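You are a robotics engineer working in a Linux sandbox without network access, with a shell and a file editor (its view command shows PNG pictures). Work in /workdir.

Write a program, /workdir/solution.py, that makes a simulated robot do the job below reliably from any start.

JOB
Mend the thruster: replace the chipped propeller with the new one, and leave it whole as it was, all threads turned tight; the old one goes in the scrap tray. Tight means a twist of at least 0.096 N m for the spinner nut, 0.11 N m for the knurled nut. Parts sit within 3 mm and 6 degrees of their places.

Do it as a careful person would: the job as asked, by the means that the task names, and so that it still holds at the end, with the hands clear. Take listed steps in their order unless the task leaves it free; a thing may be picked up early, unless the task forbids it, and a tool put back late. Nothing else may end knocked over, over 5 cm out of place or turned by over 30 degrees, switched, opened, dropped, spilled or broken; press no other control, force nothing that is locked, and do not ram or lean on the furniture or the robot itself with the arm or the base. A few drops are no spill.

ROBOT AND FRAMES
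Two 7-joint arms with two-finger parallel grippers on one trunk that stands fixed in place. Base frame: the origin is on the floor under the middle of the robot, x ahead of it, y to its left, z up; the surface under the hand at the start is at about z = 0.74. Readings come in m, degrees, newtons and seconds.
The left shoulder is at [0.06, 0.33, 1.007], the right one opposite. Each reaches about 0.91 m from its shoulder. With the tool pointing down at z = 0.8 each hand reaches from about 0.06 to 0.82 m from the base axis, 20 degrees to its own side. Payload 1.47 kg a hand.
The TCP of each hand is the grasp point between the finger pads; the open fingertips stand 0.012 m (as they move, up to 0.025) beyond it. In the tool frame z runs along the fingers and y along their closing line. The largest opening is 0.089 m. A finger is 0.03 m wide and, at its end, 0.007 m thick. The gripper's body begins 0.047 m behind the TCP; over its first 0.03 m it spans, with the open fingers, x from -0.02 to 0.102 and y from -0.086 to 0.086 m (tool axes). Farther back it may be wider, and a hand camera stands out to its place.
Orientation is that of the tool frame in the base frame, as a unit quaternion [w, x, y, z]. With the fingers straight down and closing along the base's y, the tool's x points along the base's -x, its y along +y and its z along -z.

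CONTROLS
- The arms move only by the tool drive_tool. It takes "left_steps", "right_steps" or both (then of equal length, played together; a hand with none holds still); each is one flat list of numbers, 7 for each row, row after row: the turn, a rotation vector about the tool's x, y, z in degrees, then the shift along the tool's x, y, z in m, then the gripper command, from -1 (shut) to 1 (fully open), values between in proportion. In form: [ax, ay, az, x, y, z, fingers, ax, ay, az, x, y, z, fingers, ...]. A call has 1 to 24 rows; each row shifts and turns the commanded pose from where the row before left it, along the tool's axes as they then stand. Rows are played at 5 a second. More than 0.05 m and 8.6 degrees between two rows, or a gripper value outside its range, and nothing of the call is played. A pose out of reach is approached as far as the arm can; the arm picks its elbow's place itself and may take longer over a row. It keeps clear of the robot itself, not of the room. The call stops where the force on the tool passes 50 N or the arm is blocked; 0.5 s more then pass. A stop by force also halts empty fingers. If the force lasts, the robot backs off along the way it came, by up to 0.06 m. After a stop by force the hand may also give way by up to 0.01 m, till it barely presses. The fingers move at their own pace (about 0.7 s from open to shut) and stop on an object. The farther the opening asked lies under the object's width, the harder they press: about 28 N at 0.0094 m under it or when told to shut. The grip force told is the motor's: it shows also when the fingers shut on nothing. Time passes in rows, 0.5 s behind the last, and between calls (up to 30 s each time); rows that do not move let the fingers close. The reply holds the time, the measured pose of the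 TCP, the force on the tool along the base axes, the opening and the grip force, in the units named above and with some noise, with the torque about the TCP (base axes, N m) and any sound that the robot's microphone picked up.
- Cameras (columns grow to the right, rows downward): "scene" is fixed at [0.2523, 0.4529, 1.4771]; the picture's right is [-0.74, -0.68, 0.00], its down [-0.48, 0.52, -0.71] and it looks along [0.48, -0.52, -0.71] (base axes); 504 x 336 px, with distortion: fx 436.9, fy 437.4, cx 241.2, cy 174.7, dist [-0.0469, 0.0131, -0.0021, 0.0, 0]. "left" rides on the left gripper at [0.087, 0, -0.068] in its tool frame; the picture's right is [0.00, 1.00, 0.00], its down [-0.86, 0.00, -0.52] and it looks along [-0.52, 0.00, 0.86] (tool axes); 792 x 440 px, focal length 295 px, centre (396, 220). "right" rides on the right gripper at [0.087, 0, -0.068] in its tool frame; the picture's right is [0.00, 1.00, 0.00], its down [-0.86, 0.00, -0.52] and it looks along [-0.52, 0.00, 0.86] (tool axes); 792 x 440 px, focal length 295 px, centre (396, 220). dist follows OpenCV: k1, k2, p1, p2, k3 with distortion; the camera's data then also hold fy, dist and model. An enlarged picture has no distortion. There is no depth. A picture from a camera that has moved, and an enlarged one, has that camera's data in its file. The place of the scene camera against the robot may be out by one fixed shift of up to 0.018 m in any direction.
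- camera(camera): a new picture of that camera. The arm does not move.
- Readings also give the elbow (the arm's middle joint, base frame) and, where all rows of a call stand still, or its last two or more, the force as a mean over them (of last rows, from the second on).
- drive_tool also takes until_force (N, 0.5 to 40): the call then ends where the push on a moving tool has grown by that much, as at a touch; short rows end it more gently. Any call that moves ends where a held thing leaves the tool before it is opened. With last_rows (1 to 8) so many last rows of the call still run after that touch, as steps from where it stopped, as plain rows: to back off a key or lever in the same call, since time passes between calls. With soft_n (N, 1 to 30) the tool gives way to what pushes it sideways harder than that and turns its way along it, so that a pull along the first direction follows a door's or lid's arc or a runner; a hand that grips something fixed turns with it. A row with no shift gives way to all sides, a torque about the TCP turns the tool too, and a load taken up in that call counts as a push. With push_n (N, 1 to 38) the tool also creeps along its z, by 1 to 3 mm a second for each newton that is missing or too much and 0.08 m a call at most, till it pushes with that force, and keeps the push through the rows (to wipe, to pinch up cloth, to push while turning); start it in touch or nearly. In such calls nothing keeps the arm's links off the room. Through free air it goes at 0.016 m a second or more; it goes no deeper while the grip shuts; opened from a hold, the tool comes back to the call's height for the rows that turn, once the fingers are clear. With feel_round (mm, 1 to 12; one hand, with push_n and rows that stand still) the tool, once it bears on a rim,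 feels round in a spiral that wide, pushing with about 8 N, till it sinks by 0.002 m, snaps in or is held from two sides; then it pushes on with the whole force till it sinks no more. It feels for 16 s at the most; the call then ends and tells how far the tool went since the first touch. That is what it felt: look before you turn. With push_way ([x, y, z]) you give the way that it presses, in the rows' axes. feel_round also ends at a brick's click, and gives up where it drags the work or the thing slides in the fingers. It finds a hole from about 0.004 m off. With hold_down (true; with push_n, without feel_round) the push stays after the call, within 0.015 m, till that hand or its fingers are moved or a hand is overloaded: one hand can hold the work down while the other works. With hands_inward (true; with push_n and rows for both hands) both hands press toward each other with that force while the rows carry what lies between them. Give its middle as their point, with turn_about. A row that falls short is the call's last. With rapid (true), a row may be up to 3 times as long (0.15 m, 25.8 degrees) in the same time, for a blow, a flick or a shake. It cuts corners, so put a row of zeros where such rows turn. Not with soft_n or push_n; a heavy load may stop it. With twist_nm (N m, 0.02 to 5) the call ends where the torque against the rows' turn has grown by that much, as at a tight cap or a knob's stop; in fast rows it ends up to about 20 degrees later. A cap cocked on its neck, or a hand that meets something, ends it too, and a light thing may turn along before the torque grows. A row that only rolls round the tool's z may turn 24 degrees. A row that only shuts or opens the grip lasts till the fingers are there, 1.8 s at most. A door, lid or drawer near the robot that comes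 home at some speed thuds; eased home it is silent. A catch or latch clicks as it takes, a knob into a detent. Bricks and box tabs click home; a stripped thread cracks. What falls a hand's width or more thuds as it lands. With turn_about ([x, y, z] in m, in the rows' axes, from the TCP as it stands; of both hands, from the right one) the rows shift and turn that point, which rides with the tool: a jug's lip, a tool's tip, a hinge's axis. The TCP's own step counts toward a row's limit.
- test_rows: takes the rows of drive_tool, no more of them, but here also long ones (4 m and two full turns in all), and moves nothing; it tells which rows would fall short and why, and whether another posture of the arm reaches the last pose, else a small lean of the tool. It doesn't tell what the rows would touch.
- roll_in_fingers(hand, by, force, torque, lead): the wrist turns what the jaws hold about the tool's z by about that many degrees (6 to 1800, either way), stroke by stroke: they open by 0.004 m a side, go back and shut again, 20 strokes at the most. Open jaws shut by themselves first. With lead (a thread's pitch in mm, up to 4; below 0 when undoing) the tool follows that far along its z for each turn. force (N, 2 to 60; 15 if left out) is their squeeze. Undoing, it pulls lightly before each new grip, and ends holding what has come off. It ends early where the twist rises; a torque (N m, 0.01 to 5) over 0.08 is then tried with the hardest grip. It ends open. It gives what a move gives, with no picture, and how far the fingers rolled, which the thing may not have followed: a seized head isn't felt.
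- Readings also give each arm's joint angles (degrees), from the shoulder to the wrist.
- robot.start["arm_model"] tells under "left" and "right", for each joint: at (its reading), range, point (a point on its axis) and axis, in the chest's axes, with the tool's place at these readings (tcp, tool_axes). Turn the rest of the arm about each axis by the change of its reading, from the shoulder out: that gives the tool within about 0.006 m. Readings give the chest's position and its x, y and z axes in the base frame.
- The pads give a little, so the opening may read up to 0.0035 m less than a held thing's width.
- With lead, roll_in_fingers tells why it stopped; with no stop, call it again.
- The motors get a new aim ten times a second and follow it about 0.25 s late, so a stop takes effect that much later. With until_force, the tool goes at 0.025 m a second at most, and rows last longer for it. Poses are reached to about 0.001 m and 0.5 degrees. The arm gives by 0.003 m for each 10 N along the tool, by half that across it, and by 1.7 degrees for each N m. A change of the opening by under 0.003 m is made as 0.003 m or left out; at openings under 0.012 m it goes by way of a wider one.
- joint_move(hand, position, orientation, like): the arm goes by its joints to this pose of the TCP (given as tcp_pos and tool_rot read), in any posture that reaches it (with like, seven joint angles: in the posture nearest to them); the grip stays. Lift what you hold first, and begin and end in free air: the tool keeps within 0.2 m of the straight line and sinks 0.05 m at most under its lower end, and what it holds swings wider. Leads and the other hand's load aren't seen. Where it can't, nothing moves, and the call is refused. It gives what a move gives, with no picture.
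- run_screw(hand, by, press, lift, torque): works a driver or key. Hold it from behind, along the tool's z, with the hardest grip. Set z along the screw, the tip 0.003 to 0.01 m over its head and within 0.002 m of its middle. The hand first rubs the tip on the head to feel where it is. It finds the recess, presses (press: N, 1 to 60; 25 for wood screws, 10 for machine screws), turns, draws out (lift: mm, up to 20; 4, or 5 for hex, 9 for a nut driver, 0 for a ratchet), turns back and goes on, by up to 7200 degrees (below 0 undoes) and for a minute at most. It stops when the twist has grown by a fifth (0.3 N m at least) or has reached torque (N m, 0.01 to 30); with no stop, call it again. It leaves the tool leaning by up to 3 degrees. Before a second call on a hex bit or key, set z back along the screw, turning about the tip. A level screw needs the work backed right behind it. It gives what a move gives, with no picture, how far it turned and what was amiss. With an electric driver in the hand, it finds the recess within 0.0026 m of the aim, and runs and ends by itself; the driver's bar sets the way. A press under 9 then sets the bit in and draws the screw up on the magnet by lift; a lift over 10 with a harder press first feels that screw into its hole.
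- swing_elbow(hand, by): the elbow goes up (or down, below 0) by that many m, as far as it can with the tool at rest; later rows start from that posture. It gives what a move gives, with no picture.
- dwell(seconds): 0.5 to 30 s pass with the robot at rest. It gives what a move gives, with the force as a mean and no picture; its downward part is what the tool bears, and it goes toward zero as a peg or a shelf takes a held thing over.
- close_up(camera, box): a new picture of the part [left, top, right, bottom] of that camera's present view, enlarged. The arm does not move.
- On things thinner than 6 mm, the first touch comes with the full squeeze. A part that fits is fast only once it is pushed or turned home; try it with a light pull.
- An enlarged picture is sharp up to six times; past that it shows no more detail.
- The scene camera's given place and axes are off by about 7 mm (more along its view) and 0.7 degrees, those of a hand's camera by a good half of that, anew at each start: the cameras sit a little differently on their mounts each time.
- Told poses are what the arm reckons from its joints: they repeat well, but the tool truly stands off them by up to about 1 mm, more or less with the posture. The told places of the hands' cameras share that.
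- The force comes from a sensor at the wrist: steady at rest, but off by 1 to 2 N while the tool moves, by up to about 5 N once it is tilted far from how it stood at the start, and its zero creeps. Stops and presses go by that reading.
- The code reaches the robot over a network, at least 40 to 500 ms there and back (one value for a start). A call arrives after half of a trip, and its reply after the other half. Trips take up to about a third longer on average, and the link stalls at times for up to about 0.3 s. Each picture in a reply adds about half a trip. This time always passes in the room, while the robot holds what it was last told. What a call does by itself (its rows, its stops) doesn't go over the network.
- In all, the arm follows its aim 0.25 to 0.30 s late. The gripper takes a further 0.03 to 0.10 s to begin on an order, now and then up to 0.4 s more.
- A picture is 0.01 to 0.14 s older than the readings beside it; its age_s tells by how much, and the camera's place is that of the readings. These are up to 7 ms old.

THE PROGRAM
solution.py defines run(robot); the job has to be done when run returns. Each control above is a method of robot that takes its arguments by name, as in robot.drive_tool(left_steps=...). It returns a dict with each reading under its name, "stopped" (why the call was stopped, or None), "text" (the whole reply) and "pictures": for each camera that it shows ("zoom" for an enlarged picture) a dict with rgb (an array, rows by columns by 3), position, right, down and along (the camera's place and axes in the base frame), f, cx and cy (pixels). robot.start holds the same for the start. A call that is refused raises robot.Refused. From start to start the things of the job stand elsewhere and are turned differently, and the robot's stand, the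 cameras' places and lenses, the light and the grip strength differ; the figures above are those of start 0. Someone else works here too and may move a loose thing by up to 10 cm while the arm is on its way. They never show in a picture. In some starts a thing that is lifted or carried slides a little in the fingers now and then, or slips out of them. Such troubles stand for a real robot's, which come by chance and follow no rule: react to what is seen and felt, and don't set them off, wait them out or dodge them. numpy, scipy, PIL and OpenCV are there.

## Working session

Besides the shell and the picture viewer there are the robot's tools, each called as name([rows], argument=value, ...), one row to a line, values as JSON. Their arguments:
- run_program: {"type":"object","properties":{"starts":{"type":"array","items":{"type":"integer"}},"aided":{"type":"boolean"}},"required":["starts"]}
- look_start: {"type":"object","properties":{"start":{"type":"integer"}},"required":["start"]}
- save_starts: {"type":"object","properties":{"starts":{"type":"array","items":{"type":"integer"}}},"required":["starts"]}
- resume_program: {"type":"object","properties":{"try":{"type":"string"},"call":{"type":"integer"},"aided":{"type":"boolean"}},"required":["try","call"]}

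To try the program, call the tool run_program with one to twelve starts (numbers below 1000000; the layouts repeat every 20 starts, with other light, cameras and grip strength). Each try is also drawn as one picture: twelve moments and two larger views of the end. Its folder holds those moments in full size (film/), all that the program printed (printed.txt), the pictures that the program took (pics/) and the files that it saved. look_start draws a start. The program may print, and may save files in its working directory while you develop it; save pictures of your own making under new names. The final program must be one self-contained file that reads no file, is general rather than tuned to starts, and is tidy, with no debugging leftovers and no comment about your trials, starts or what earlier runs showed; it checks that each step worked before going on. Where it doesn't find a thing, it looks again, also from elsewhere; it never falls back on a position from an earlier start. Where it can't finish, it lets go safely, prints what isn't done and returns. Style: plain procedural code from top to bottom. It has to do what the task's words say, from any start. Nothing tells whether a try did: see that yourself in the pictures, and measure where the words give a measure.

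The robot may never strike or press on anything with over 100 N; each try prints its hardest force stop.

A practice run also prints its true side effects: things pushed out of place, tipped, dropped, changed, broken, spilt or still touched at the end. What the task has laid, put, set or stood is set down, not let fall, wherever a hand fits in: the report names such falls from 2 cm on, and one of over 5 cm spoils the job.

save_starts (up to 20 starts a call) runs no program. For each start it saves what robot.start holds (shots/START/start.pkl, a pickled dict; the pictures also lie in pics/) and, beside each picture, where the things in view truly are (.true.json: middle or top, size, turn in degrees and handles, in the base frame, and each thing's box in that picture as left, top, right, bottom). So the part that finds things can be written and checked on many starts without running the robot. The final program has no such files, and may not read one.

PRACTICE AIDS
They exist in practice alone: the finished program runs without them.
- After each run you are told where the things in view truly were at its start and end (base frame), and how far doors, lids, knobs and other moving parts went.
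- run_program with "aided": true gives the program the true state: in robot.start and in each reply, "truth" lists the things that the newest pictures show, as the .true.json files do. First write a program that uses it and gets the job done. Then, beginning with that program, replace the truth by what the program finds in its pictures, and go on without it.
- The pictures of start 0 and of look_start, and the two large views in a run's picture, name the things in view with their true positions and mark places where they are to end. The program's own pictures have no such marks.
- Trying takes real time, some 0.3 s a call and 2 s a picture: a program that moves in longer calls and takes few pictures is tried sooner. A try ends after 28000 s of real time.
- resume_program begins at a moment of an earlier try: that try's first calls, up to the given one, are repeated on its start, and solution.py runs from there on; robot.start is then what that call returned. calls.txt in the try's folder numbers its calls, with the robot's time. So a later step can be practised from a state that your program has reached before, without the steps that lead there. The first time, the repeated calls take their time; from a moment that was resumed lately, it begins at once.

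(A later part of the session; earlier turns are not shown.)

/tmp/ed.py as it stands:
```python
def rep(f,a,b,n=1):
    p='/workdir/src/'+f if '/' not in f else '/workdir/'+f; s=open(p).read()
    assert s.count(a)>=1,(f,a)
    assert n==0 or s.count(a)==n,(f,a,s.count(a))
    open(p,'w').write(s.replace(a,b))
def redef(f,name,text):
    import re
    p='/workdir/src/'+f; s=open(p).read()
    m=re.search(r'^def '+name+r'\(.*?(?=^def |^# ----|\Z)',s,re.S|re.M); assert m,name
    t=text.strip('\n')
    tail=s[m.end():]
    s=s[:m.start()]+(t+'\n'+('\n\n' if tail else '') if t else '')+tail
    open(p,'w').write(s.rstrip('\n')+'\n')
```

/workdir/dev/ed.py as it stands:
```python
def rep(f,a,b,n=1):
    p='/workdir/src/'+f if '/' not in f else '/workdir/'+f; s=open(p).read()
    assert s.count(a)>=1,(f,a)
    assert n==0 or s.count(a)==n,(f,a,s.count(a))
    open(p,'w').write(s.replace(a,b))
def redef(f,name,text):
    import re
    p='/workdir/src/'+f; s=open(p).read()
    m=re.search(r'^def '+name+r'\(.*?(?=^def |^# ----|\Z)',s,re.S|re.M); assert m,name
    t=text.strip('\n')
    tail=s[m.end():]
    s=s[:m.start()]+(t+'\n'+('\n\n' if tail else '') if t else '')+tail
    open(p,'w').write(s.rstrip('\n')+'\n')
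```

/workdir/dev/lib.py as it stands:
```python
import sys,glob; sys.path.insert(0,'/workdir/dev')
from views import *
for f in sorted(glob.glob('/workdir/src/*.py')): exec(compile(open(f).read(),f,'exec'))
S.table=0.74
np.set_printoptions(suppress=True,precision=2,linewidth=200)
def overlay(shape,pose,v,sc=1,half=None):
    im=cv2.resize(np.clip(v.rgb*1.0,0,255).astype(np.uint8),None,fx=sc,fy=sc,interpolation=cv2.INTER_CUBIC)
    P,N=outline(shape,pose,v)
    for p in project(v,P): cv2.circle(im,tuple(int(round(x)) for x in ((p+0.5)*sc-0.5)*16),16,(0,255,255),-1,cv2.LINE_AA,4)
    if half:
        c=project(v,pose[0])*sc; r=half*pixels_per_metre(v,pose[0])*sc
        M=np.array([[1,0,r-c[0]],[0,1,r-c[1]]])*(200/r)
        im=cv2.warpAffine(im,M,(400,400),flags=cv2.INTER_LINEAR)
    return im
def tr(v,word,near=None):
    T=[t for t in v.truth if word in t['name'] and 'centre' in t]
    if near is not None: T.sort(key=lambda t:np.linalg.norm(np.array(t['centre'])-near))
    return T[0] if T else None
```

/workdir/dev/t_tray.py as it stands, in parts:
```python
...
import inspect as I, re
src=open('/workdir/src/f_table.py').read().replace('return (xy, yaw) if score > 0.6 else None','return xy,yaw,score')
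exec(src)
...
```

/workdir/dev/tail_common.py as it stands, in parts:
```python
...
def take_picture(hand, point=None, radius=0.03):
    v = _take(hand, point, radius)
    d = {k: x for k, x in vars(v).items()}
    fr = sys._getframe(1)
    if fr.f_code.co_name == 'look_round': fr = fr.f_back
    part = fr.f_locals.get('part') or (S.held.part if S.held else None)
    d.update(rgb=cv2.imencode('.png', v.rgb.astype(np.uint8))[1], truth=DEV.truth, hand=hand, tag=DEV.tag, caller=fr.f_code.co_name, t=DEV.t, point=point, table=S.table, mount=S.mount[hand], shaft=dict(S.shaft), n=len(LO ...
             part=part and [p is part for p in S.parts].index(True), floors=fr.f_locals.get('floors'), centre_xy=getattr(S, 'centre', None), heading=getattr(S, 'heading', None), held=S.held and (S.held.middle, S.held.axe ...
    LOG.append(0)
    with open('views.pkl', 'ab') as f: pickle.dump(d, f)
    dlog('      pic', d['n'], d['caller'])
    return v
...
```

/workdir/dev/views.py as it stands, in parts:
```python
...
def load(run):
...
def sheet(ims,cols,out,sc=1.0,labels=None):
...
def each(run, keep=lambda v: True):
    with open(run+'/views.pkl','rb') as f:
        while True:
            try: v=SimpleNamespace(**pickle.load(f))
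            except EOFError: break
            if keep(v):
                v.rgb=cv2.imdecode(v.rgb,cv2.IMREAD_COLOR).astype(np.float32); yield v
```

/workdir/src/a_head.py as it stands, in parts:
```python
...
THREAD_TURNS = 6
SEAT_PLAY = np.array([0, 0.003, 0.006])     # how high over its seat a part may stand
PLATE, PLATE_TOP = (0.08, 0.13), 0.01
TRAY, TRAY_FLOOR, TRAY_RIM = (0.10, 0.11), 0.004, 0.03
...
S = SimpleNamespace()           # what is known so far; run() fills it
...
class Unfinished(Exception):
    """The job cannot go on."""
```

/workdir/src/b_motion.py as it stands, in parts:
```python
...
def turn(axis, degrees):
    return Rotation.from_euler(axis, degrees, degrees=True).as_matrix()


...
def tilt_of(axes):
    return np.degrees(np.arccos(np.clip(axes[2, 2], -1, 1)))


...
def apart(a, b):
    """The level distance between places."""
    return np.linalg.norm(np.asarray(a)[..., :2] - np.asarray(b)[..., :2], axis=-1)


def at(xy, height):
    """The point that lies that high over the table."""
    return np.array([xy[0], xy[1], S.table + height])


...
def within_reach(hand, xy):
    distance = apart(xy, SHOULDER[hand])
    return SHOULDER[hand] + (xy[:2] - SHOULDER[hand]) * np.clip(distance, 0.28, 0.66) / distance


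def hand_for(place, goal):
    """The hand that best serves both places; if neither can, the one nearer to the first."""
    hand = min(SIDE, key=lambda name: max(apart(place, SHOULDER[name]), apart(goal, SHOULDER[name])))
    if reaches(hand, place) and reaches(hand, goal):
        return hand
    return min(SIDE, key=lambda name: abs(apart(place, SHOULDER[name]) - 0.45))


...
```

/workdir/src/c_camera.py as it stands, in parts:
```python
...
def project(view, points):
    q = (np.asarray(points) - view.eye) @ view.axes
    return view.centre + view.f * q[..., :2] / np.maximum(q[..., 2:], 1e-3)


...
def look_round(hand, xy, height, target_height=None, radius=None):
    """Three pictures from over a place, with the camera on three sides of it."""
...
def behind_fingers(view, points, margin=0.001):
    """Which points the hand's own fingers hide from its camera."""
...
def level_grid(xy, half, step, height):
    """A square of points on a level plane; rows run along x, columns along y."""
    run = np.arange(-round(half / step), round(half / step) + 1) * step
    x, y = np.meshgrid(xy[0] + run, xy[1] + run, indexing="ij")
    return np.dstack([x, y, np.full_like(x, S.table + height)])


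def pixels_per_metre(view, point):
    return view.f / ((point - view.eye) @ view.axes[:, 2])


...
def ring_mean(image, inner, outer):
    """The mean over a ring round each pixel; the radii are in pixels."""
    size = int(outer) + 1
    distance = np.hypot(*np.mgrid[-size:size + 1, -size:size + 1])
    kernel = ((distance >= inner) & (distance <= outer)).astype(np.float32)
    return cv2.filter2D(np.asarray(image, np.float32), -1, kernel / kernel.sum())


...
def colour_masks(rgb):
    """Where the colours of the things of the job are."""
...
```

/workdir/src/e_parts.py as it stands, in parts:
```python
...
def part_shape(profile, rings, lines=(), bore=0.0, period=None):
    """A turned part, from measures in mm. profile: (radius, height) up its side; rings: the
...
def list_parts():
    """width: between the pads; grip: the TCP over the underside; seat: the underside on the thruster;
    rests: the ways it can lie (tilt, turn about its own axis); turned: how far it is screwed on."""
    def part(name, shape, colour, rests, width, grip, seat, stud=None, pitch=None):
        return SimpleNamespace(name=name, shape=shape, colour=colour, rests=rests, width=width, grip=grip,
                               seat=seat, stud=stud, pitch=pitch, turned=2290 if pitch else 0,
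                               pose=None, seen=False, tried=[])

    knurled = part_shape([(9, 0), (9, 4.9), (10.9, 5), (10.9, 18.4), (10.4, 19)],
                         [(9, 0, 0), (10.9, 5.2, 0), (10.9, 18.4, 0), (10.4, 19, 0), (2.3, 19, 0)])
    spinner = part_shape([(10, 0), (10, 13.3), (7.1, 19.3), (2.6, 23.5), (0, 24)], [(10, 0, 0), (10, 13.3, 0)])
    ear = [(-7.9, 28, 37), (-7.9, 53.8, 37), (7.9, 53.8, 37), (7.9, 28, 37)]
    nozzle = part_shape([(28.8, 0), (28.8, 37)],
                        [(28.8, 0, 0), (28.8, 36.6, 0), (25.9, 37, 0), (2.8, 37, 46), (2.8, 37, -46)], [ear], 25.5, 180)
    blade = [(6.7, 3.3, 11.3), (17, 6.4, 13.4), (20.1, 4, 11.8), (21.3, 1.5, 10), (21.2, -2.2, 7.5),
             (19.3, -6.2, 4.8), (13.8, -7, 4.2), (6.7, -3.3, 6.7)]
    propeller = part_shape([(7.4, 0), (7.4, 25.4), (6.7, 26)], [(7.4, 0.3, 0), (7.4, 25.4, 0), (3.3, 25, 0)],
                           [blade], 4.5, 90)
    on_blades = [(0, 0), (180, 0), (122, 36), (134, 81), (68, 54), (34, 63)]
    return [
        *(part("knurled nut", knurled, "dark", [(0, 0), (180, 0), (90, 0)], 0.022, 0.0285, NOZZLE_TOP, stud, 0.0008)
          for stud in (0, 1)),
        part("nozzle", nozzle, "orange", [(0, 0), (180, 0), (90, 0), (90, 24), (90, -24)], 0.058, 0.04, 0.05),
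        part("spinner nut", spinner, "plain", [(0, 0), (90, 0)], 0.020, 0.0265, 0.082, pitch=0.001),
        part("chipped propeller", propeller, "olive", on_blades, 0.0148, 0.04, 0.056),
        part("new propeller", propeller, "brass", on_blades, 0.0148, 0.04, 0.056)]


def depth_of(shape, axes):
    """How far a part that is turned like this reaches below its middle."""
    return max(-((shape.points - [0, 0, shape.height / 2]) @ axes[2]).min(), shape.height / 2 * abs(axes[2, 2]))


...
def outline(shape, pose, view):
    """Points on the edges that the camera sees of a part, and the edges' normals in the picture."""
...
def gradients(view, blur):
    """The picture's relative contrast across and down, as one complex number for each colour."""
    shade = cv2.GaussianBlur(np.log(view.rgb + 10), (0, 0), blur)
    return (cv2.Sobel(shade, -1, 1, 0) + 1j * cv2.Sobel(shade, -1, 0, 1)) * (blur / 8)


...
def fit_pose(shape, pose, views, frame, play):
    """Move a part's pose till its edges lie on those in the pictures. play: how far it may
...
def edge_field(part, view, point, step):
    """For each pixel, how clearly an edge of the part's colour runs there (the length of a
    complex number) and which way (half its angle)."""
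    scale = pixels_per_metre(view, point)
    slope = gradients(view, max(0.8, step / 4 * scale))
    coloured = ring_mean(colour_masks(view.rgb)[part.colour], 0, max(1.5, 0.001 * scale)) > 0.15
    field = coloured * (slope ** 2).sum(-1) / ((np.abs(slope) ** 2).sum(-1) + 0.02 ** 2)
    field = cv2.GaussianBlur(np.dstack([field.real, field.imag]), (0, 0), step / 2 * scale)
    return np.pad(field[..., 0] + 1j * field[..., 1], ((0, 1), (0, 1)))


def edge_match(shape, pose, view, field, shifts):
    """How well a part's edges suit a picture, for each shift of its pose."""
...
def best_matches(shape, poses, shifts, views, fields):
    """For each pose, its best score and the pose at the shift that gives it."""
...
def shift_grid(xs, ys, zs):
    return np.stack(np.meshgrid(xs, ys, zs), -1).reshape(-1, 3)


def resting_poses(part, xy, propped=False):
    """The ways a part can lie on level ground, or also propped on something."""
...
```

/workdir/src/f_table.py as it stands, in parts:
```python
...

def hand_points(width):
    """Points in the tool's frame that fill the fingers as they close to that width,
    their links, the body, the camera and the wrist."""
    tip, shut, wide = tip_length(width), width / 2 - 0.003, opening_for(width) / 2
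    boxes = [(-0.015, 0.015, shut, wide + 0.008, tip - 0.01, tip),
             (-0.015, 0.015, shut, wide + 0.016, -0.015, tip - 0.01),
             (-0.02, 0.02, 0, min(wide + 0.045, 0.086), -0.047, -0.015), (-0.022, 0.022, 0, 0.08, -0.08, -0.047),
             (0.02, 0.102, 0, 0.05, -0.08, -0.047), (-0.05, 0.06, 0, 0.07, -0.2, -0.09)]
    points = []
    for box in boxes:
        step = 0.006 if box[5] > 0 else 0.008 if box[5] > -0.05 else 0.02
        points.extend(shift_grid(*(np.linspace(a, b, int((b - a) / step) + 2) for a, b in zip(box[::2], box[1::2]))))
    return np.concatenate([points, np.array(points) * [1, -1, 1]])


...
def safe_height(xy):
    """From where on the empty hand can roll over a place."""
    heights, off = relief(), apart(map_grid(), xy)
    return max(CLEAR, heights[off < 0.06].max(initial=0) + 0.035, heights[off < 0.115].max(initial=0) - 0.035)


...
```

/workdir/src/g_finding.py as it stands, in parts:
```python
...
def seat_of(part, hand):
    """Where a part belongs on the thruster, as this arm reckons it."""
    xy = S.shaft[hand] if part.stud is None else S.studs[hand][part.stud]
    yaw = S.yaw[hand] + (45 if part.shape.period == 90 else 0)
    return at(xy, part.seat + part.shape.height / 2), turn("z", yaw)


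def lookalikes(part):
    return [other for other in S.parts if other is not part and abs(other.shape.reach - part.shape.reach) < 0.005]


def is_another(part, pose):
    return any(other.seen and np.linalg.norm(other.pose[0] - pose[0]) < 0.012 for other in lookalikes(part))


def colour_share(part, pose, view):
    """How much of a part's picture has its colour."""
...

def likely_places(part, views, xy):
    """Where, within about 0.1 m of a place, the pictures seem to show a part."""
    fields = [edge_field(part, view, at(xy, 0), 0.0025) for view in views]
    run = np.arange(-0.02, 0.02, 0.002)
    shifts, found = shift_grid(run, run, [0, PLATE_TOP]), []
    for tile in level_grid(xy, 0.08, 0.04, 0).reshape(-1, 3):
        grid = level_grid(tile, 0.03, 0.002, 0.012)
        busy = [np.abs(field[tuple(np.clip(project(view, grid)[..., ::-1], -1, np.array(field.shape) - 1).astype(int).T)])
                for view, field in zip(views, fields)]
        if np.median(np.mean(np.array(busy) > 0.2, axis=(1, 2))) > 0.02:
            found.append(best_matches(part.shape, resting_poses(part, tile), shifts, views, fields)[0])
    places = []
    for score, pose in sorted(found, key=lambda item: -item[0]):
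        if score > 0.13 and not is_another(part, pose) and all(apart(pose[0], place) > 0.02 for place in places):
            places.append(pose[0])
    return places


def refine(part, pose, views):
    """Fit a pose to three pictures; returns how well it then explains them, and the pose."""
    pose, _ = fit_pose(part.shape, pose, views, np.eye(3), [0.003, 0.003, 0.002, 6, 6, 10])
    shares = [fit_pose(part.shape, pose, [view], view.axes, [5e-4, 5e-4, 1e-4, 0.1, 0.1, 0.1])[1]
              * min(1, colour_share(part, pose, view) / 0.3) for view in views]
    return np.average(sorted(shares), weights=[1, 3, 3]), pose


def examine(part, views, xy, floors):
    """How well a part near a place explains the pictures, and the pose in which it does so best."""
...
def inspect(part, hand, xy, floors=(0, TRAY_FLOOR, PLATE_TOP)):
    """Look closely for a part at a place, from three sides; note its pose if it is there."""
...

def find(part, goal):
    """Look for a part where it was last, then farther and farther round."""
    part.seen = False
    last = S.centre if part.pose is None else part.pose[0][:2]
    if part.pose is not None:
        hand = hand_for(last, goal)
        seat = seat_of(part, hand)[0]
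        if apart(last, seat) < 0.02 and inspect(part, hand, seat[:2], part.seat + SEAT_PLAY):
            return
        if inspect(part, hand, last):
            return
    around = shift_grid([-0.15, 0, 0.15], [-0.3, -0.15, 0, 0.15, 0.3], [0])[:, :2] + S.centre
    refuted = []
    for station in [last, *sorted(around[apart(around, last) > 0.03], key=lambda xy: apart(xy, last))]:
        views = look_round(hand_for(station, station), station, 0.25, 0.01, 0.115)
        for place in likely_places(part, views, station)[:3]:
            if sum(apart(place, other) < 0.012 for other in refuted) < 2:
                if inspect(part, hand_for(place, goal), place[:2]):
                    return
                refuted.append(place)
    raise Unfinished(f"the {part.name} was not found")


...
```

View /workdir/runs/018_start108/film.png

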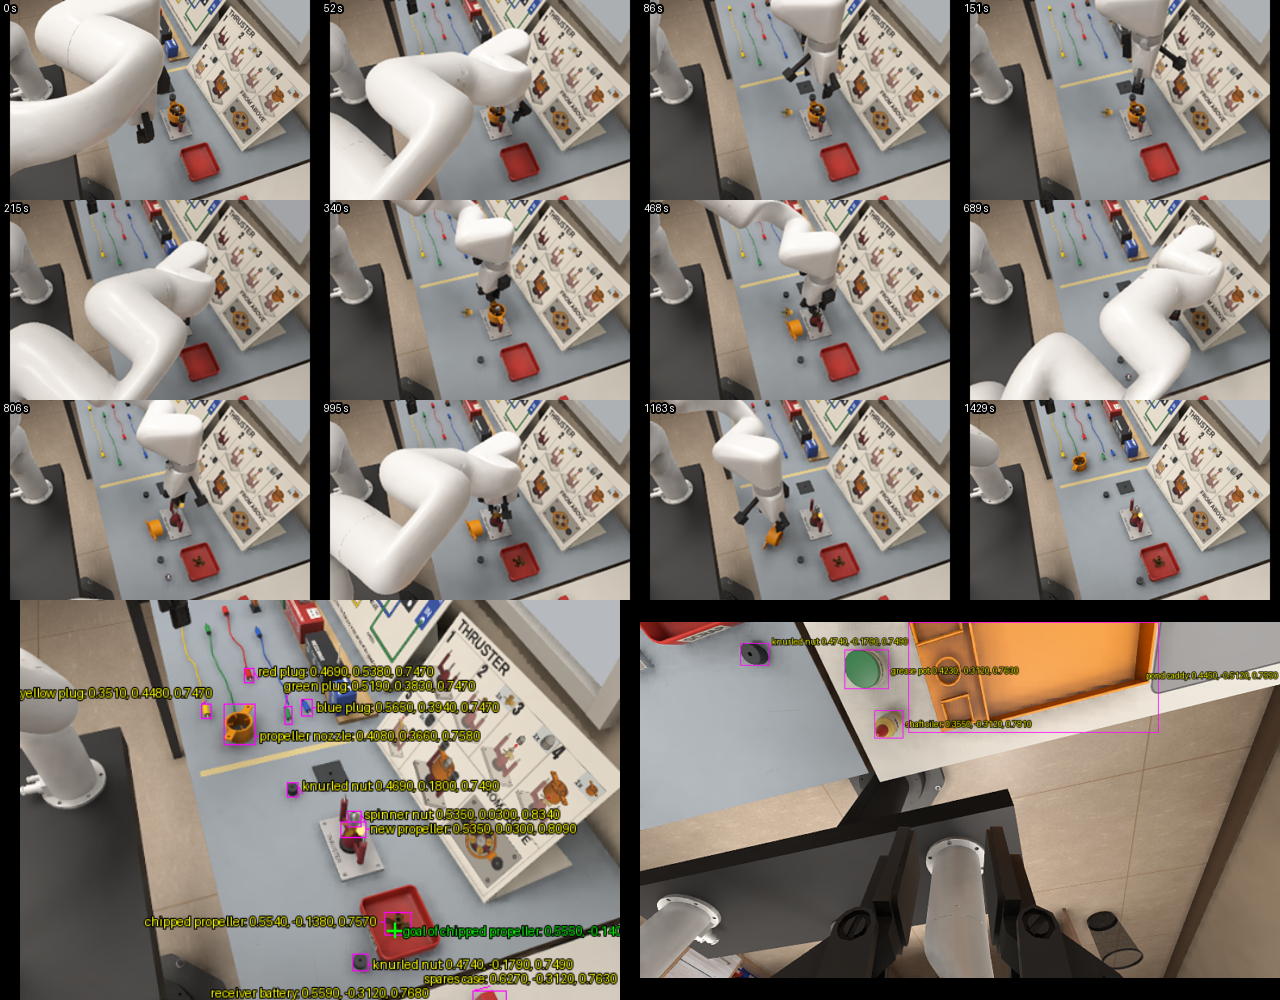

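```bash
cd /workdir && python3 dev/tr.py runs/018_start108 t1080-1390 40; awk '/#82[5-9] |#83[0-3] |#85[0-9] /' runs/018_start108/log.txt | sed 's/  */ /g; s/ q \[[^]]*\]//' | cut -c1-170; python3 - <<'E'
exec(open('/workdir/dev/lib.py').read())
V=[v for v in each('runs/018_start109',lambda v:160<=v.n<=162)]
ims=[]
for v in V:
    m=colour_masks(v.rgb)
    im=v.rgb.copy(); im2=im.copy(); im2[m['olive']]=(0,255,0); im2[m['brass']&~m['olive']]=(255,0,255)
    c=project(v,np.array([0.357,-0.132,0.753])).astype(int); print(c, np.median(v.rgb[::4,::4].max(-1)))
    sl=np.s_[max(c[1]-70,0):c[1]+70,max(c[0]-70,0):c[0]+70]
    ims+= [im[sl],im2[sl]]
sheet(ims,6,'/tmp/a.png',1.5)
E
```

```text
grasp True #654
   g 386 13 775 wr-91 l0 w37.5 c0.00 set_down True #664
SEEN 0.56 366 -3 768 t90 err -0 -1 -0 t90
   g 366 -2 761 wr60 l0 w61.7 c0.00 R grasp True #680
   g 382 9 765 wr90 l0 w37.2 c0.00 set_down True #689
SEEN 0.55 377 5 769 t90 err 0 -1 -0 t90
   g 375 6 760 wr-60 l0 w65.2 c0.01 R grasp True #704
   g 383 9 765 wr60 l0 w37.2 c0.00 set_down True #713
SEEN 0.55 378 7 769 t90 err 0 -1 -0 t90
   g 384 3 760 wr30 l0 w65.6 c0.00 R grasp True #728
   g 388 15 765 wr89 l0 w37.2 c0.00 set_down True #737
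SEEN 0.50 382 9 768 t89 err -0 -1 0 t90
   g 388 13 763 wr-106 l0 w49.8 c0.00 R grasp True #753
   g 378 14 766 wr-15 l0 w37.2 c0.00 set_down True #762
SEEN 0.57 382 9 768 t90 err -0 -0 -1 t90
   g 382 9 765 wr-15 l0 w37.2 c0.00 R grasp True #777
   g 373 -21 766 wr-90 l0 w36.7 c0.00 set_down True #786
SEEN 0.53 379 -17 768 t89 err -0 -1 -1 t90
   g 381 -18 760 wr-60 l0 w66.8 c0.00 R grasp True #801
   g 372 -22 765 wr-105 l0 w37.2 c0.00 set_down True #810
SEEN 0.51 368 -24 769 t90 err -0 -0 -0 t90
   g 368 -26 761 wr45 l0 w65.5 c0.00 R grasp True #825
   g 373 181 765 wr90 l0 w37.2 c0.00
@@ dropped nozzle [0.3705, 0.075, 0.8092]
 #825 1379.3 drive l n1 [368.7 -27.3 764.5] y175.6 l0.5 r0.1 F [2.7, -0.7, 5.0] Mz -0.02 w 0.0372 28.1 
 #826 1381.8 drive l n9 [367.6 -26. 800.2] y175.6 l0.5 r-0.0 F [1.1, 0.5, -0.9] Mz 0.0 w 0.0372 28.2 
 #827 1382.6 drive l n1 [367.6 -25.7 803.2] y175.6 l0.5 r-0.0 F [1.0, 0.3, -0.8] Mz -0.01 w 0.0372 27.8 
 #828 1384.8 drive l n4 [370.5 75. 809.2] y-172.3 l0.4 r0.1 F [1.0, 0.2, 0.3] Mz 0.0 w 0.0496 0.3 
 #829 1386.5 drive l n1 [370.8 74.9 809.4] y-172.3 l0.4 r0.1 F [1.2, 0.5, -0.2] Mz -0.01 w 0.0367 27.3 
 #830 1387.6 drive l n2 [370.7 74.8 809.4] y-127.8 l0.4 r0.0 F [1.2, 0.3, -0.3] Mz -0.01 w 0.0367 27.9 
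 #831 1388.4 drive l n1 [370.7 74.7 809.4] y-128.0 l0.5 r0.1 F [1.2, 0.3, -0.2] Mz 0.0 w 0.0367 27.9 
 #832 1389.5 drive l n7 [370.6 75.1 809.4] y-128.0 l0.5 r0.1 F [1.2, 0.6, -0.1] Mz -0.01 w 0.0367 27.8 STOP 2 (left hand): the force on the tool changed by as much as was
 #833 1392.1 drive l n10 [372.2 181.3 828.5] y-115.3 l-0.4 r0.0 F [1.2, 0.3, -0.6] Mz 0.0 w 0.0367 27.8 
 #850 1421.8 drive l n17 [335.6 364.9 810.3] y97.4 l-0.4 r0.4 F [1.8, 0.1, -0.4] Mz 0.01 w 0.0367 27.4 
 #851 1422.9 drive l n7 [335. 364.2 809.8] y97.4 l-0.5 r0.3 F [1.0, 0.3, 0.4] Mz -0.01 w 0.0367 27.8 STOP 2 (left hand): the force on the tool changed by as much as was a
 #852 1424.1 drive l n3 [336.6 365. 829.4] y97.4 l0.2 r0.2 F [1.3, 0.0, -0.7] Mz -0.01 w 0.0367 27.8 
 #853 1425.2 drive l n1 [337. 364.9 829.5] y97.4 l0.3 r0.0 F [1.1, 0.0, -0.2] Mz -0.01 w 0.0479 0.1 
 #854 1426.2 drive l n2 [336.8 365. 890. ] y97.4 l0.3 r-0.2 F [1.2, 0.1, -0.3] Mz 0.0 w 0.0479 0.1 
 #855 1427.7 drive l n4 [336.8 365.2 889.4] y-172.7 l0.2 r0.4 F [1.3, 0.2, -0.2] Mz 0.0 w 0.0479 0.1 
 #856 1429.1 drive l n4 [ 329.7 402.1 1039. ] y-165.3 l0.0 r0.6 F [1.2, 0.0, -0.4] Mz 0.01 w 0.0479 0.0 
[482 212] 151.0
[349 142] 161.0
[350 288] 144.0
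```

View /tmp/a.png

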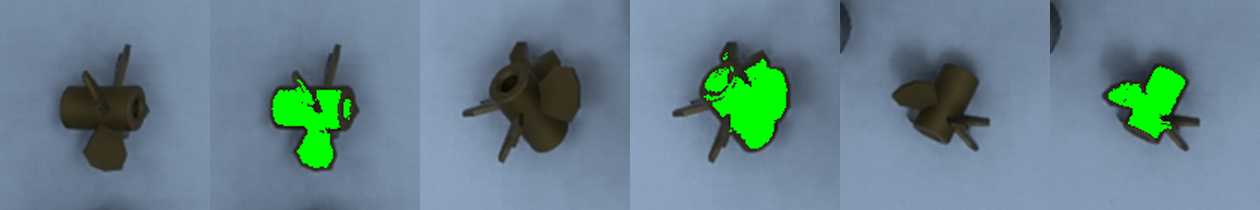

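```bash
cd /workdir
cat dev/triples.py; python3 - <<'E'
exec(open('/workdir/dev/lib.py').read())
import time
V=[v for v in each('runs/018_start100',lambda v:92<=v.n<=94)]
S.parts=list_parts()
for part in S.parts[1:5]:
    pose=(np.array([0.48,0.061,0.765]),turn('y',40))
    t=time.process_time()
    for _ in range(100): outline(part.shape,pose,V[0])
    a=time.process_time()-t
    f=edge_field(part,V[0],pose[0],0.0015)
    out=[]
    for n in (27,800,1875):
        sh=np.random.rand(n,3)*0.01
        t=time.process_time()
        for _ in range(100): edge_match(part.shape,pose,V[0],f,sh)
        out.append((time.process_time()-t-a)*10)
    print(part.name,len(part.shape.points),'outline ms %.2f'%(a*10),np.round(out,2),V[0].rgb.shape)
t=time.process_time()
for _ in range(1000): turn('z',3)
print('turn ms',time.process_time()-t)
t=time.process_time()
for _ in range(100): behind_fingers(V[0],np.random.rand(200,3))
print('fingers ms',(time.process_time()-t)*10)
t=time.process_time(); refine(S.parts[2],pose,V); print('refine s',time.process_time()-t)
E
```

```text
# collects inspect triples of some runs into /tmp/tri_<part>.pkl (png-encoded)
import pickle,glob,sys,collections
from types import SimpleNamespace
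D=collections.defaultdict(list)
for r in sorted(sum([glob.glob(a) for a in sys.argv[1:]],[])):
    cur=[]
    with open(r+'/views.pkl','rb') as f:
        while True:
            try: d=pickle.load(f)
            except EOFError: break
            if d['caller']=='inspect':
                d['run']=r; cur.append(d)
                if len(cur)==3: D[d['part']].append(cur); cur=[]
for k,v in D.items(): pickle.dump(v,open(f'/tmp/tri_{k}.pkl','wb')); print(k,len(v))
knurled nut 179 outline ms 0.48 [0.08 2.83 6.07] (440, 792, 3)
nozzle 282 outline ms 1.33 [-0.57  2.49  6.04] (440, 792, 3)
spinner nut 80 outline ms 0.71 [-0.01  2.08  5.29] (440, 792, 3)
chipped propeller 158 outline ms 0.96 [-0.22  2.2   5.34] (440, 792, 3)
turn ms 0.010468320000000197
fingers ms 0.37506449999999525
refine s 0.2683506900000001
```

```bash
cd /workdir && python3 - <<'E'
import pickle,glob,collections
D=collections.defaultdict(set)
for r in sorted(glob.glob('runs/01[238]_*')):
    try: f=open(r+'/views.pkl','rb')
    except: continue
    while True:
        try: d=pickle.load(f)
        except EOFError: break
        if d['caller']!='inspect': continue
        for t in d['truth']:
            if 'centre' in t and any(w in t['name'] for w in ('propeller','nut')) and 'goal' not in t['name'] and t.get('tilt',0)>4:
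                D[t['name']].add((t['tilt'],round(t['centre'][2]-0.74,3)))
for k,v in D.items(): print(k,sorted(v))
E
python3 - <<'E'
exec(open('/workdir/dev/lib.py').read())
V=[v for v in each('runs/018_start109',lambda v:160<=v.n<=162)]
S.parts=list_parts(); part=S.parts[4]
print(tr(V[0],'chipped'))
xy=np.array([0.357,-0.132])
fields=[edge_field(part,v,at(xy,0),0.0025) for v in V]
run=np.arange(-0.02,0.02,0.002)
print([ (round(s,2),round(tilt_of(p[1]))) for s,p in best_matches(part.shape,resting_poses(part,xy),shift_grid(run,run,[0,0.01]),V,fields)[:4]])
part.rests=[(t,o) for t in (75,90,105) for o in range(0,90,15)]
print([ (round(s,2),round(tilt_of(p[1]))) for s,p in best_matches(part.shape,resting_poses(part,xy),shift_grid(run,run,[0,-0.003]),V,fields)[:4]])
grid=level_grid(xy,0.03,0.002,0.012)
print([np.mean(np.abs(field[tuple(np.clip(project(view, grid)[..., ::-1], -1, np.array(field.shape) - 1).astype(int).T)])>0.2) for view, field in zip(V, fields)])
for v in V:
    c=project(v,np.array([0.357,-0.132,0.753])).astype(int); P=v.rgb[c[1]-25:c[1]+25,c[0]-25:c[0]+25].reshape(-1,3); P=P[P.mean(1)<70]
    o=np.argsort(P.mean(1)); print([P[o[int(q*len(o))]] for q in (0.05,0.25,0.5,0.75)], np.median(v.rgb.reshape(-1,3),0))
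E
```

```text
knurled nut [(17, 0.096), (69, 0.096), (84, -0.683), (85, -0.683), (86, -0.683), (87, -0.683), (88, -0.684), (89, -0.684), (90, -0.73), (90, -0.684), (90, 0.01), (90, 0.011), (90, 0.014), (149, 0.281), (149, 0.282), (149, 0.283), (149, 0.284), (149, 0.285), (149, 0.286), (180, -0.685), (180, 0.009), (180, 0.019)]
spinner nut [(55, 0.014), (58, 0.01), (85, 0.02), (88, -0.684), (88, 0.01), (89, 0.01), (90, 0.01), (102, 0.009), (115, 0.01), (159, 0.036)]
new propeller [(17, 0.015), (123, 0.013), (180, 0.013)]
propeller nozzle [(5, 0.021), (11, 0.024), (12, 0.024), (17, 0.086), (90, 0.028), (90, 0.029), (147, 0.031), (165, 0.025)]
chipped propeller [(123, 0.013)]
{'name': 'chipped propeller', 'centre': [0.357, -0.132, 0.753], 'size': [0.037, 0.037, 0.026], 'yaw': 159.0, 'tilt': 123, 'foot_top_z': [0.728, 0.778]}
[(np.float64(0.1), 122), (np.float64(0.1), 34), (np.float64(0.09), 180), (np.float64(0.09), 180)]
[(np.float64(0.11), 105), (np.float64(0.09), 105), (np.float64(0.08), 105), (np.float64(0.08), 105)]
[np.float64(0.11238293444328824), np.float64(0.11030176899063475), np.float64(0.11030176899063475)]
[array([35., 31., 18.], dtype=float32), array([42., 38., 22.], dtype=float32), array([48., 43., 26.], dtype=float32), array([52., 49., 30.], dtype=float32)] [118. 131. 150.]
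[array([27., 22., 11.], dtype=float32), array([42., 40., 24.], dtype=float32), array([48., 45., 29.], dtype=float32), array([54., 48., 30.], dtype=float32)] [120. 140. 160.]
[array([29., 27., 21.], dtype=float32), array([43., 40., 26.], dtype=float32), array([51., 47., 29.], dtype=float32), array([59., 55., 35.], dtype=float32)] [107. 120. 140.]
```

```bash
cd /workdir && python3 - <<'E'
exec(open('/workdir/dev/lib.py').read())
V=[v for v in each('runs/018_start109',lambda v:160<=v.n<=162)]
S.parts=list_parts(); part=S.parts[4]
xy=np.array([0.357,-0.132])
run=np.arange(-0.02,0.02,0.002)
def ef(part, view, point, step, r, th):
    scale = pixels_per_metre(view, point)
    slope = gradients(view, max(0.8, step / 4 * scale))
    coloured = ring_mean(colour_masks(view.rgb)[part.colour], 0, max(1.5, r * scale)) > th
    field = coloured * (slope ** 2).sum(-1) / ((np.abs(slope) ** 2).sum(-1) + 0.02 ** 2)
    field = cv2.GaussianBlur(np.dstack([field.real, field.imag]), (0, 0), step / 2 * scale)
    return np.pad(field[..., 0] + 1j * field[..., 1], ((0, 1), (0, 1)))
for r,th in ((0.001,0.15),(0.002,0.05),(0.003,0.05),(0.001,-1)):
    fields=[ef(part,v,at(xy,0),0.0025,r,th) for v in V]
    M=best_matches(part.shape,resting_poses(part,xy),shift_grid(run,run,[0,0.01]),V,fields)
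    print(r,th,[ (round(s,2),round(tilt_of(p[1]))) for s,p in M[:4]])
R=[refine(part,p,V) for s,p in M[:6]]
print([(round(s,2),round(tilt_of(p[1])),p[0]) for s,p in R])
p=max(R,key=lambda x:x[0])[1]
sheet([overlay(part.shape,p,v,3,0.03) for v in V],3,'/tmp/a.png')
E
```

```text
0.001 0.15 [(np.float64(0.1), 122), (np.float64(0.1), 34), (np.float64(0.09), 180), (np.float64(0.09), 180)]
0.002 0.05 [(np.float64(0.17), 122), (np.float64(0.12), 180), (np.float64(0.12), 180), (np.float64(0.12), 0)]
0.003 0.05 [(np.float64(0.21), 122), (np.float64(0.15), 180), (np.float64(0.15), 0), (np.float64(0.15), 0)]
0.001 -1 [(np.float64(0.34), 122), (np.float64(0.22), 34), (np.float64(0.22), 180), (np.float64(0.22), 0)]
[(np.float64(0.48), 124, array([ 0.36, -0.13,  0.75])), (np.float64(0.22), 31, array([ 0.36, -0.14,  0.76])), (np.float64(0.24), 175, array([ 0.36, -0.14,  0.75])), (np.float64(0.19), 7, array([ 0.37, -0.14,  0.75])), (np.float64(0.21), 5, array([ 0.37, -0.14,  0.75])), (np.float64(0.22), 5, array([ 0.36, -0.14,  0.75]))]
```

View /tmp/a.png

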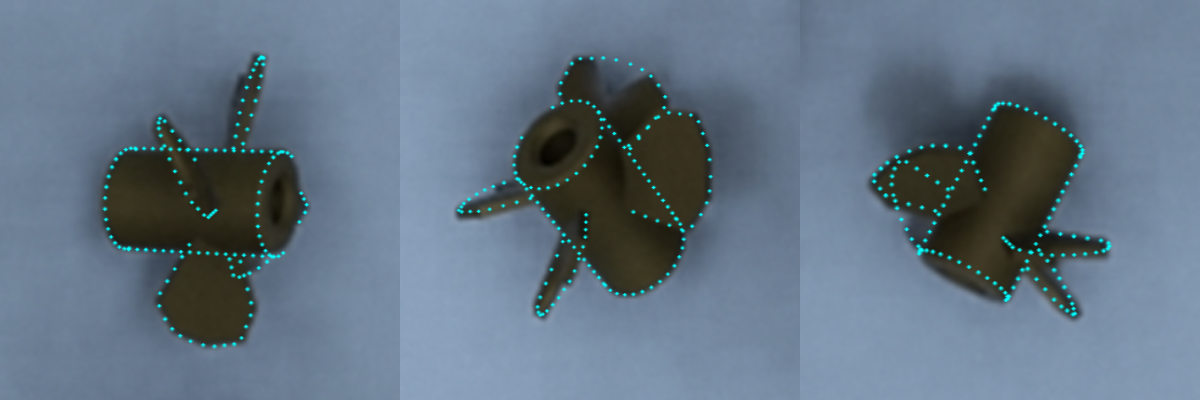

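```bash
cd /workdir && grep -n "cache" src/*.py; python3 - <<'E'
exec(open('dev/ed.py').read())
rep('a_head.py','SEAT_PLAY = np.array([0, 0.003, 0.006])     # how high over its seat a part may stand\n','')
rep('f_table.py','def hand_points(width):','@cache\ndef hand_points(width):')
rep('e_parts.py','''    coloured = ring_mean(colour_masks(view.rgb)[part.colour], 0, max(1.5, 0.001 * scale)) > 0.15
''','''    spread, least = (0.005, 0.03) if part.shape.period == 90 else (0.001, 0.15)     # thin blades lose their colour
    coloured = ring_mean(colour_masks(view.rgb)[part.colour], 0, max(1.5, spread * scale)) > least
''')
redef('e_parts.py','resting_poses','''def resting_poses(part, xy, floor, propped):
    """The ways a part can lie on a level floor, or also propped on something."""
    poses = []
    for tilt, own_turn in part.rests + [(tilt, 0) for tilt in (25, 55, 125, 155) if propped]:
        yaws = range(0, 360, 15) if tilt % 180 else range(0, part.shape.period or 1, 6)
        for yaw in yaws:
            axes = turn("z", yaw) @ turn("y", tilt) @ turn("z", own_turn)
            poses.append((at(xy, floor + depth_of(part.shape, axes)), axes))
    return poses


def other_turns(shape, pose):
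    """A pose turned every way: finely about the part's own axis and end over end, else coarsely."""
    middle, axes = pose
    return [(middle, axes @ turn("z", yaw) @ turn("y", tilt) @ turn("z", own_turn - yaw))
            for tilt in range(0, 181, 15)
            for yaw in np.linspace(0, 360, max(1, round(24 * np.sin(np.radians(tilt)))), endpoint=False)
            for own_turn in range(0, shape.period or 1, 30 if tilt % 180 else 4)]
''')
redef('g_finding.py','likely_places','''def likely_places(part, views, xy, aloft):
    """Where the pictures seem to show a part, on the table round a place or up on the thruster:
    places, each with the height of what the part lies on."""
    half, floors = (0.04, np.arange(0.03, 0.105, 0.006)) if aloft else (0.08, np.array([0, PLATE_TOP]))
    fields = [edge_field(part, view, at(xy, floors.mean()), 0.0025) for view in views]
    run = np.arange(-0.02, 0.02, 0.002)
    shifts, found = shift_grid(run, run, floors - floors.mean()), []
    for tile in level_grid(xy, half, 0.04, floors.mean() + 0.007).reshape(-1, 3):
        busy = [np.abs(values_at(field, project(view, tile + shifts * [1.5, 1.5, 1]))) > 0.2
                for view, field in zip(views, fields)]
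        if np.median(np.mean(busy, axis=1)) > 0.02:
            found.append(best_matches(part.shape, resting_poses(part, tile, floors.mean(), aloft), shifts, views, fields)[0])
    places = []
    for score, (middle, axes) in sorted(found, key=lambda item: -item[0]):
        if score > 0.13 and not is_another(part, middle) and all(apart(middle, place) > 0.02 for place, _ in places):
            places.append((middle[:2], aloft * (middle[2] - S.table - depth_of(part.shape, axes) - 0.004)))
    return places
''')
redef('g_finding.py','is_another','''def is_another(part, middle):
    return any(other.seen and np.linalg.norm(other.pose[0] - middle) < 0.012 for other in lookalikes(part))
''')
redef('g_finding.py','examine','''def examine(part, views, xy, floor):
    """How well a part near a place, on a floor or a little over it, explains the pictures,
    and the pose in which it does so best."""
    fields = [edge_field(part, view, at(xy, floor), 0.0015) for view in views]
    run = np.arange(-0.018, 0.0181, 0.0015)
    matches = best_matches(part.shape, resting_poses(part, xy, floor, propped=True),
                           shift_grid(run, run, [0, TRAY_FLOOR, PLATE_TOP]), views, fields)
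    starts, tilts = [], []
    for score, pose in matches:
        tilt = round(tilt_of(pose[1]))
        if tilts.count(tilt) < 2 and score > max(0.1, 0.6 * matches[0][0]):
            starts.append(pose)
            tilts.append(tilt)
    if starts and not part.shape.period:
        spots = [xy, *(middle for middle, _ in starts[:4])]
        starts += [(at(spot, floor + part.shape.height / 2), np.eye(3)) for spot in spots]
    share, pose = best_refined(part, starts, views)
    run, before = np.arange(-0.004, 0.0041, 0.002), 0.2
    while before < share < 0.55:
        matches = best_matches(part.shape, other_turns(part.shape, pose), shift_grid(run, run, run), views, fields)
        before = share + 0.03
        share, pose = best_refined(part, [pose] + [start for _, start in matches[:5]], views)
    return share, pose
''')
redef('g_finding.py','refine','''def best_refined(part, poses, views):
    """Fit poses to three pictures; returns how well the best one then explains them, and that pose."""
    best = 0, None
    for start in poses:
        pose, _ = fit_pose(part.shape, start, views, np.eye(3), [0.003, 0.003, 0.002, 6, 6, 10])
        shares = [fit_pose(part.shape, pose, [view], view.axes, [5e-4, 5e-4, 1e-4, 0.1, 0.1, 0.1])[1]
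                  * min(1, colour_share(part, pose, view) / 0.3) for view in views]
        share = np.average(sorted(shares), weights=[1, 3, 3])
        if share > best[0]:
            best = share, pose
    return best
''')
redef('g_finding.py','inspect','''def inspect(part, hand, xy, floor=0.0):
    """Look closely for a part at a place, from three sides; note its pose if it is there."""
    height = floor + 0.004 + part.shape.height / 2
    views = look_round(hand, xy, max(safe_height(within_reach(hand, xy)), height + 0.07), height, part.shape.reach + 0.028)
    share, pose = examine(part, views, xy, floor)
    expected = share and part.pose is not None and np.linalg.norm(pose[0] - part.pose[0]) < 0.003
    if share < (0.35 if expected else 0.45) or is_another(part, pose[0]):
        return False
    rivals = {other.colour: other for other in lookalikes(part) if other.colour != part.colour}
    if any(examine(rival, views, pose[0], floor)[0] > share for rival in rivals.values()):
        return False
    part.pose, part.seen = pose, True
    return True
''')
redef('g_finding.py','find','''def find(part, goal):
    """Look for a part where it was last, then on the thruster and farther and farther round."""
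    part.seen = False
    last = S.centre if part.pose is None else part.pose[0][:2]
    around = shift_grid([-0.15, 0, 0.15], [-0.3, -0.15, 0, 0.15, 0.3], [0])[:, :2] + S.centre
    stations = [(xy, False) for xy in (last, *sorted(around[apart(around, last) > 0.03], key=lambda xy: apart(xy, last)))]
    if part.pose is not None:
        hand = hand_for(last, goal)
        seat = seat_of(part, hand)[0]
        if apart(last, seat) < 0.02 and inspect(part, hand, seat[:2], part.seat) or inspect(part, hand, last):
            return
        stations.insert(1 if apart(last, S.centre) < 0.12 else 6, (S.centre, True))
    refuted = []
    for station, aloft in stations:
        views = look_round(hand_for(station, station), station, 0.25, *((0.08, 0.08) if aloft else (0.01, 0.115)))
        for place, floor in likely_places(part, views, station, aloft)[:3]:
            if sum(np.linalg.norm(at(place, floor) - other) < 0.012 for other in refuted) < 2:
                if inspect(part, hand_for(place, goal), place, floor):
                    return
                refuted.append(at(place, floor))
    raise Unfinished(f"the {part.name} was not found")
''')
rep('j_job.py','part.seat + SEAT_PLAY','part.seat')
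redef('e_parts.py','edge_match','''def values_at(field, pixels):
    """A field's values at some pixels; outside the picture they are those of its last row and column, 0."""
    x, y = (np.clip(pixels[..., k] + 0.5, -1, field.shape[1 - k] - 1).astype(int) for k in (0, 1))
    return field[y, x]


def edge_match(shape, pose, view, field, shifts):
    """How well a part's edges suit a picture, for each shift of its pose."""
    points, normals = outline(shape, pose, view)
    if len(points) < 15:
        return np.zeros(len(shifts))
    some = np.linspace(0, len(points) - 1, 80).astype(int)
    q = ((points[some] - view.eye) @ view.axes).astype(np.float32) + (shifts @ view.axes).astype(np.float32)[:, None]
    x, y = (view.f * q[..., k] / q[..., 2] + view.centre[k] for k in (0, 1))
    return (values_at(field, x, y) @ normals[some].conj() ** 2).real / len(some)
''')
redef('e_parts.py','values_at','''def values_at(field, x, y):
    """An edge field's values at some pixels; 0 outside the picture."""
    rows, columns = field.shape
    return field[np.clip(y + 0.5, -1, rows - 1).astype(int), np.clip(x + 0.5, -1, columns - 1).astype(int)]
''')
rep('g_finding.py','values_at(field, project(view, tile + shifts * [1.5, 1.5, 1]))','values_at(field, *project(view, tile + shifts * [1.5, 1.5, 1]).T)')
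E
cat > /tmp/t1.py <<'E'
exec(open('/workdir/dev/lib.py').read())
import time
S.parts=list_parts()
def T(run,a,k,floor=None,xy=None):
    V=[v for v in each('runs/018_start%d'%run,lambda v:a<=v.n<a+3)]; S.table=V[0].table; part=S.parts[k]
    t=time.process_time(); s,p=examine(part,V,V[0].point[:2] if xy is None else np.array(xy),floor or 0)
    q=tr(V[0],part.name,p[0] if p else None)
    print(run,a,part.name,'%.2f'%s,p and ((p[0]-q['centre'])*1000,round(tilt_of(p[1]))),q['tilt'],'%.1fs'%(time.process_time()-t))
def W(run,a,k,aloft):
    V=[v for v in each('runs/018_start%d'%run,lambda v:a<=v.n<a+3)]; S.table=V[0].table; part=S.parts[k]
    t=time.process_time(); P=likely_places(part,V,V[0].centre_xy if aloft else V[0].point[:2],aloft)
    print(run,a,part.name,[(x*1000,round(f*1000)) for x,f in P],[q['centre'] for q in V[0].truth if part.name in q['name']],'%.1fs'%(time.process_time()-t))
E
cat /tmp/t1.py - > /tmp/t2.py <<'E'
T(100,92,2); T(104,31,2,0.05); W(109,160,4,False); W(101,45,2,True); W(104,37,2,True); W(105,41,0,True)
E
python3 /tmp/t2.py
```

```text
src/a_head.py:6:from functools import cache
100 92 nozzle 0.56 (array([-0.1 ,  0.57,  0.47]), 15) 165 15.7s
104 31 nozzle 0.70 (array([-1.49,  0.47,  0.07]), 16) 17 15.7s
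109 160 chipped propeller [(array([ 357.09, -132.94]), 0)] [[0.357, -0.132, 0.753]] 6.6s
101 45 nozzle [(array([ 534.99, -119.97]), 44), (array([ 556.99, -175.97]), 44), (array([570.99, -77.97]), 32), (array([ 554.99, -129.97]), 26), (array([ 516.99, -163.97]), 80), (array([514.99, -65.97]), 26)] [[0.535, -0.121, 0.808]] 123.9s
104 37 nozzle [(array([484.  ,  80.38]), 50), (array([458.  ,  88.38]), 26), (array([474.  ,  58.38]), 26), (array([512.  , 124.38]), 80), (array([490.  , 102.38]), 32), (array([460.  ,  30.38]), 68), (array([444.  , 124.38]), 68), (array([504.  ,  30.38]), 80)] [[0.484, 0.08, 0.826]] 126.4s
105 41 knurled nut [(array([535.11,  76.27]), 86), (array([513.11,  36.27]), 80), (array([495.11, -25.73]), 38), (array([585.11,  48.27]), 26), (array([563.11,  62.27]), 74), (array([521.11,  -5.73]), 56), (array([509.11,  58.27]), 98)] [[0.535, 0.076, 0.836], [0.515, 0.037, 0.836]] 56.0s
```

```bash
cd /workdir && cat /tmp/t1.py - > /tmp/t2.py <<'E'
V=[v for v in each('runs/018_start100',lambda v:92<=v.n<95)]; S.table=V[0].table; part=S.parts[2]
s,p=examine(part,V,V[0].point[:2],0)
q=(p[0],p[1]@turn('y',180))
print(s,best_refined(part,[q],V)[0],best_refined(part,[(p[0],p[1]@turn('x',180))],V)[0])
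sheet([overlay(part.shape,p,v,1,0.07) for v in V],3,'/tmp/a.png')
E
python3 /tmp/t2.py
```

```text
0.5633504415768161 0.6267218541185063 0.6267218541185049
```

View /tmp/a.png

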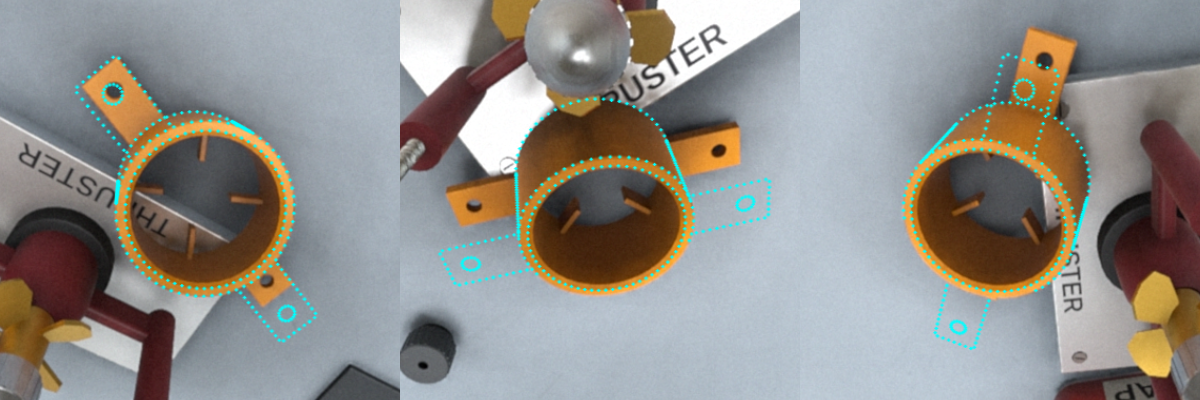

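```bash
cd /workdir && python3 - <<'E'
exec(open('dev/ed.py').read())
rep('e_parts.py','''    nozzle = part_shape([(28.8, 0), (28.8, 37)],
                        [(28.8, 0, 0), (28.8, 36.6, 0), (25.9, 37, 0), (2.8, 37, 46), (2.8, 37, -46)], [ear], 25.5, 180)
''','''    rims = [(28.8, 0.2, 0), (25.9, 0, 0), (28.8, 36.6, 0), (25.9, 37, 0), (2.8, 37, 46), (2.8, 37, -46)]
    nozzle = part_shape([(28.8, 0), (28.8, 37)], rims, [ear], 25.5, 180)
''')
rep('g_finding.py','''    share, pose = best_refined(part, starts, views)
''','''    share, pose = best_refined(part, starts, views)
    if share:
        share, pose = best_refined(part, [pose, (pose[0], pose[1] @ turn("y", 180))], views)
''')
E
python3 dev/triples.py 'runs/012_*' 'runs/013_*' 'runs/018_*'
cat > dev/t_tri.py <<'E'
# t_tri.py part [max]: re-examine stored close-ups; prints share against truth
exec(open('/workdir/dev/lib.py').read())
import time
k=int(sys.argv[1]); mx=int(sys.argv[2]); off=int(sys.argv[3]) if len(sys.argv)>3 else 0
S.parts=list_parts(); part=S.parts[k]; seen=set(); pos=[]; neg=[]
for tri in pickle.load(open(f'/tmp/tri_{k}.pkl','rb')):
    d=tri[0]; T=[t for t in d['truth'] if part.name in t['name'] and 'centre' in t and 'goal' not in t['name']]
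    t=min(T,key=lambda t:apart(t['centre'],d['point']),default=None)
    if t is not None and np.abs(np.array(t['centre'])-d['point']).max()<0.018:
        key=(d['run'],t['tilt'],tuple(np.round(t['centre'],2)))
        if key not in seen: seen.add(key); pos.append((tri,t))
    elif t is None or apart(t['centre'],d['point'])>0.045: neg.append((tri,None))
pos.sort(key=lambda x:(x[1]['tilt']<4)); rng=np.random.default_rng(0); rng.shuffle(neg)
out=[]
for tri,t in pos[off:off+mx]+neg[off:off+mx//2]:
    V=[SimpleNamespace(**{**d,'rgb':cv2.imdecode(d['rgb'],1).astype(np.float32)}) for d in tri]; S.table=V[0].table
    fl=V[0].floors[0] if V[0].floors is not None else getattr(V[0],'floor',0)
    t0=time.process_time(); s,p=examine(part,V,V[0].point[:2],fl)
    if t: out.append('%s/%d %.2f e%.0f t%.0f/%d %.0fs'%(V[0].run[5:8]+V[0].run[14:],V[0].n,s,np.linalg.norm(p[0]-t['centre'])*1000 if p else -1,tilt_of(p[1]) if p else -1,t['tilt'],time.process_time()-t0))
    else: out.append('neg %.2f'%s)
print(part.name,' | '.join(out))
E
sed -i "s/floors=fr.f_locals.get('floors')/floors=None, floor=fr.f_locals.get('floor')/" dev/tail_common.py
(python3 dev/t_tri.py 2 24 > /tmp/o2.txt; python3 dev/t_tri.py 4 8 >> /tmp/o2.txt ) & (python3 dev/t_tri.py 0 24 >/tmp/o0.txt;python3 dev/t_tri.py 3 24 >>/tmp/o0.txt; python3 dev/t_tri.py 5 10 >>/tmp/o0.txt); wait; cat /tmp/o2.txt /tmp/o0.txt
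```

```text
5 102
0 389
2 99
3 365
4 11
1 50
Still running in the background as job /tmp/bash_jobs.1000/0d2ce9286676 (pid 6761).
```

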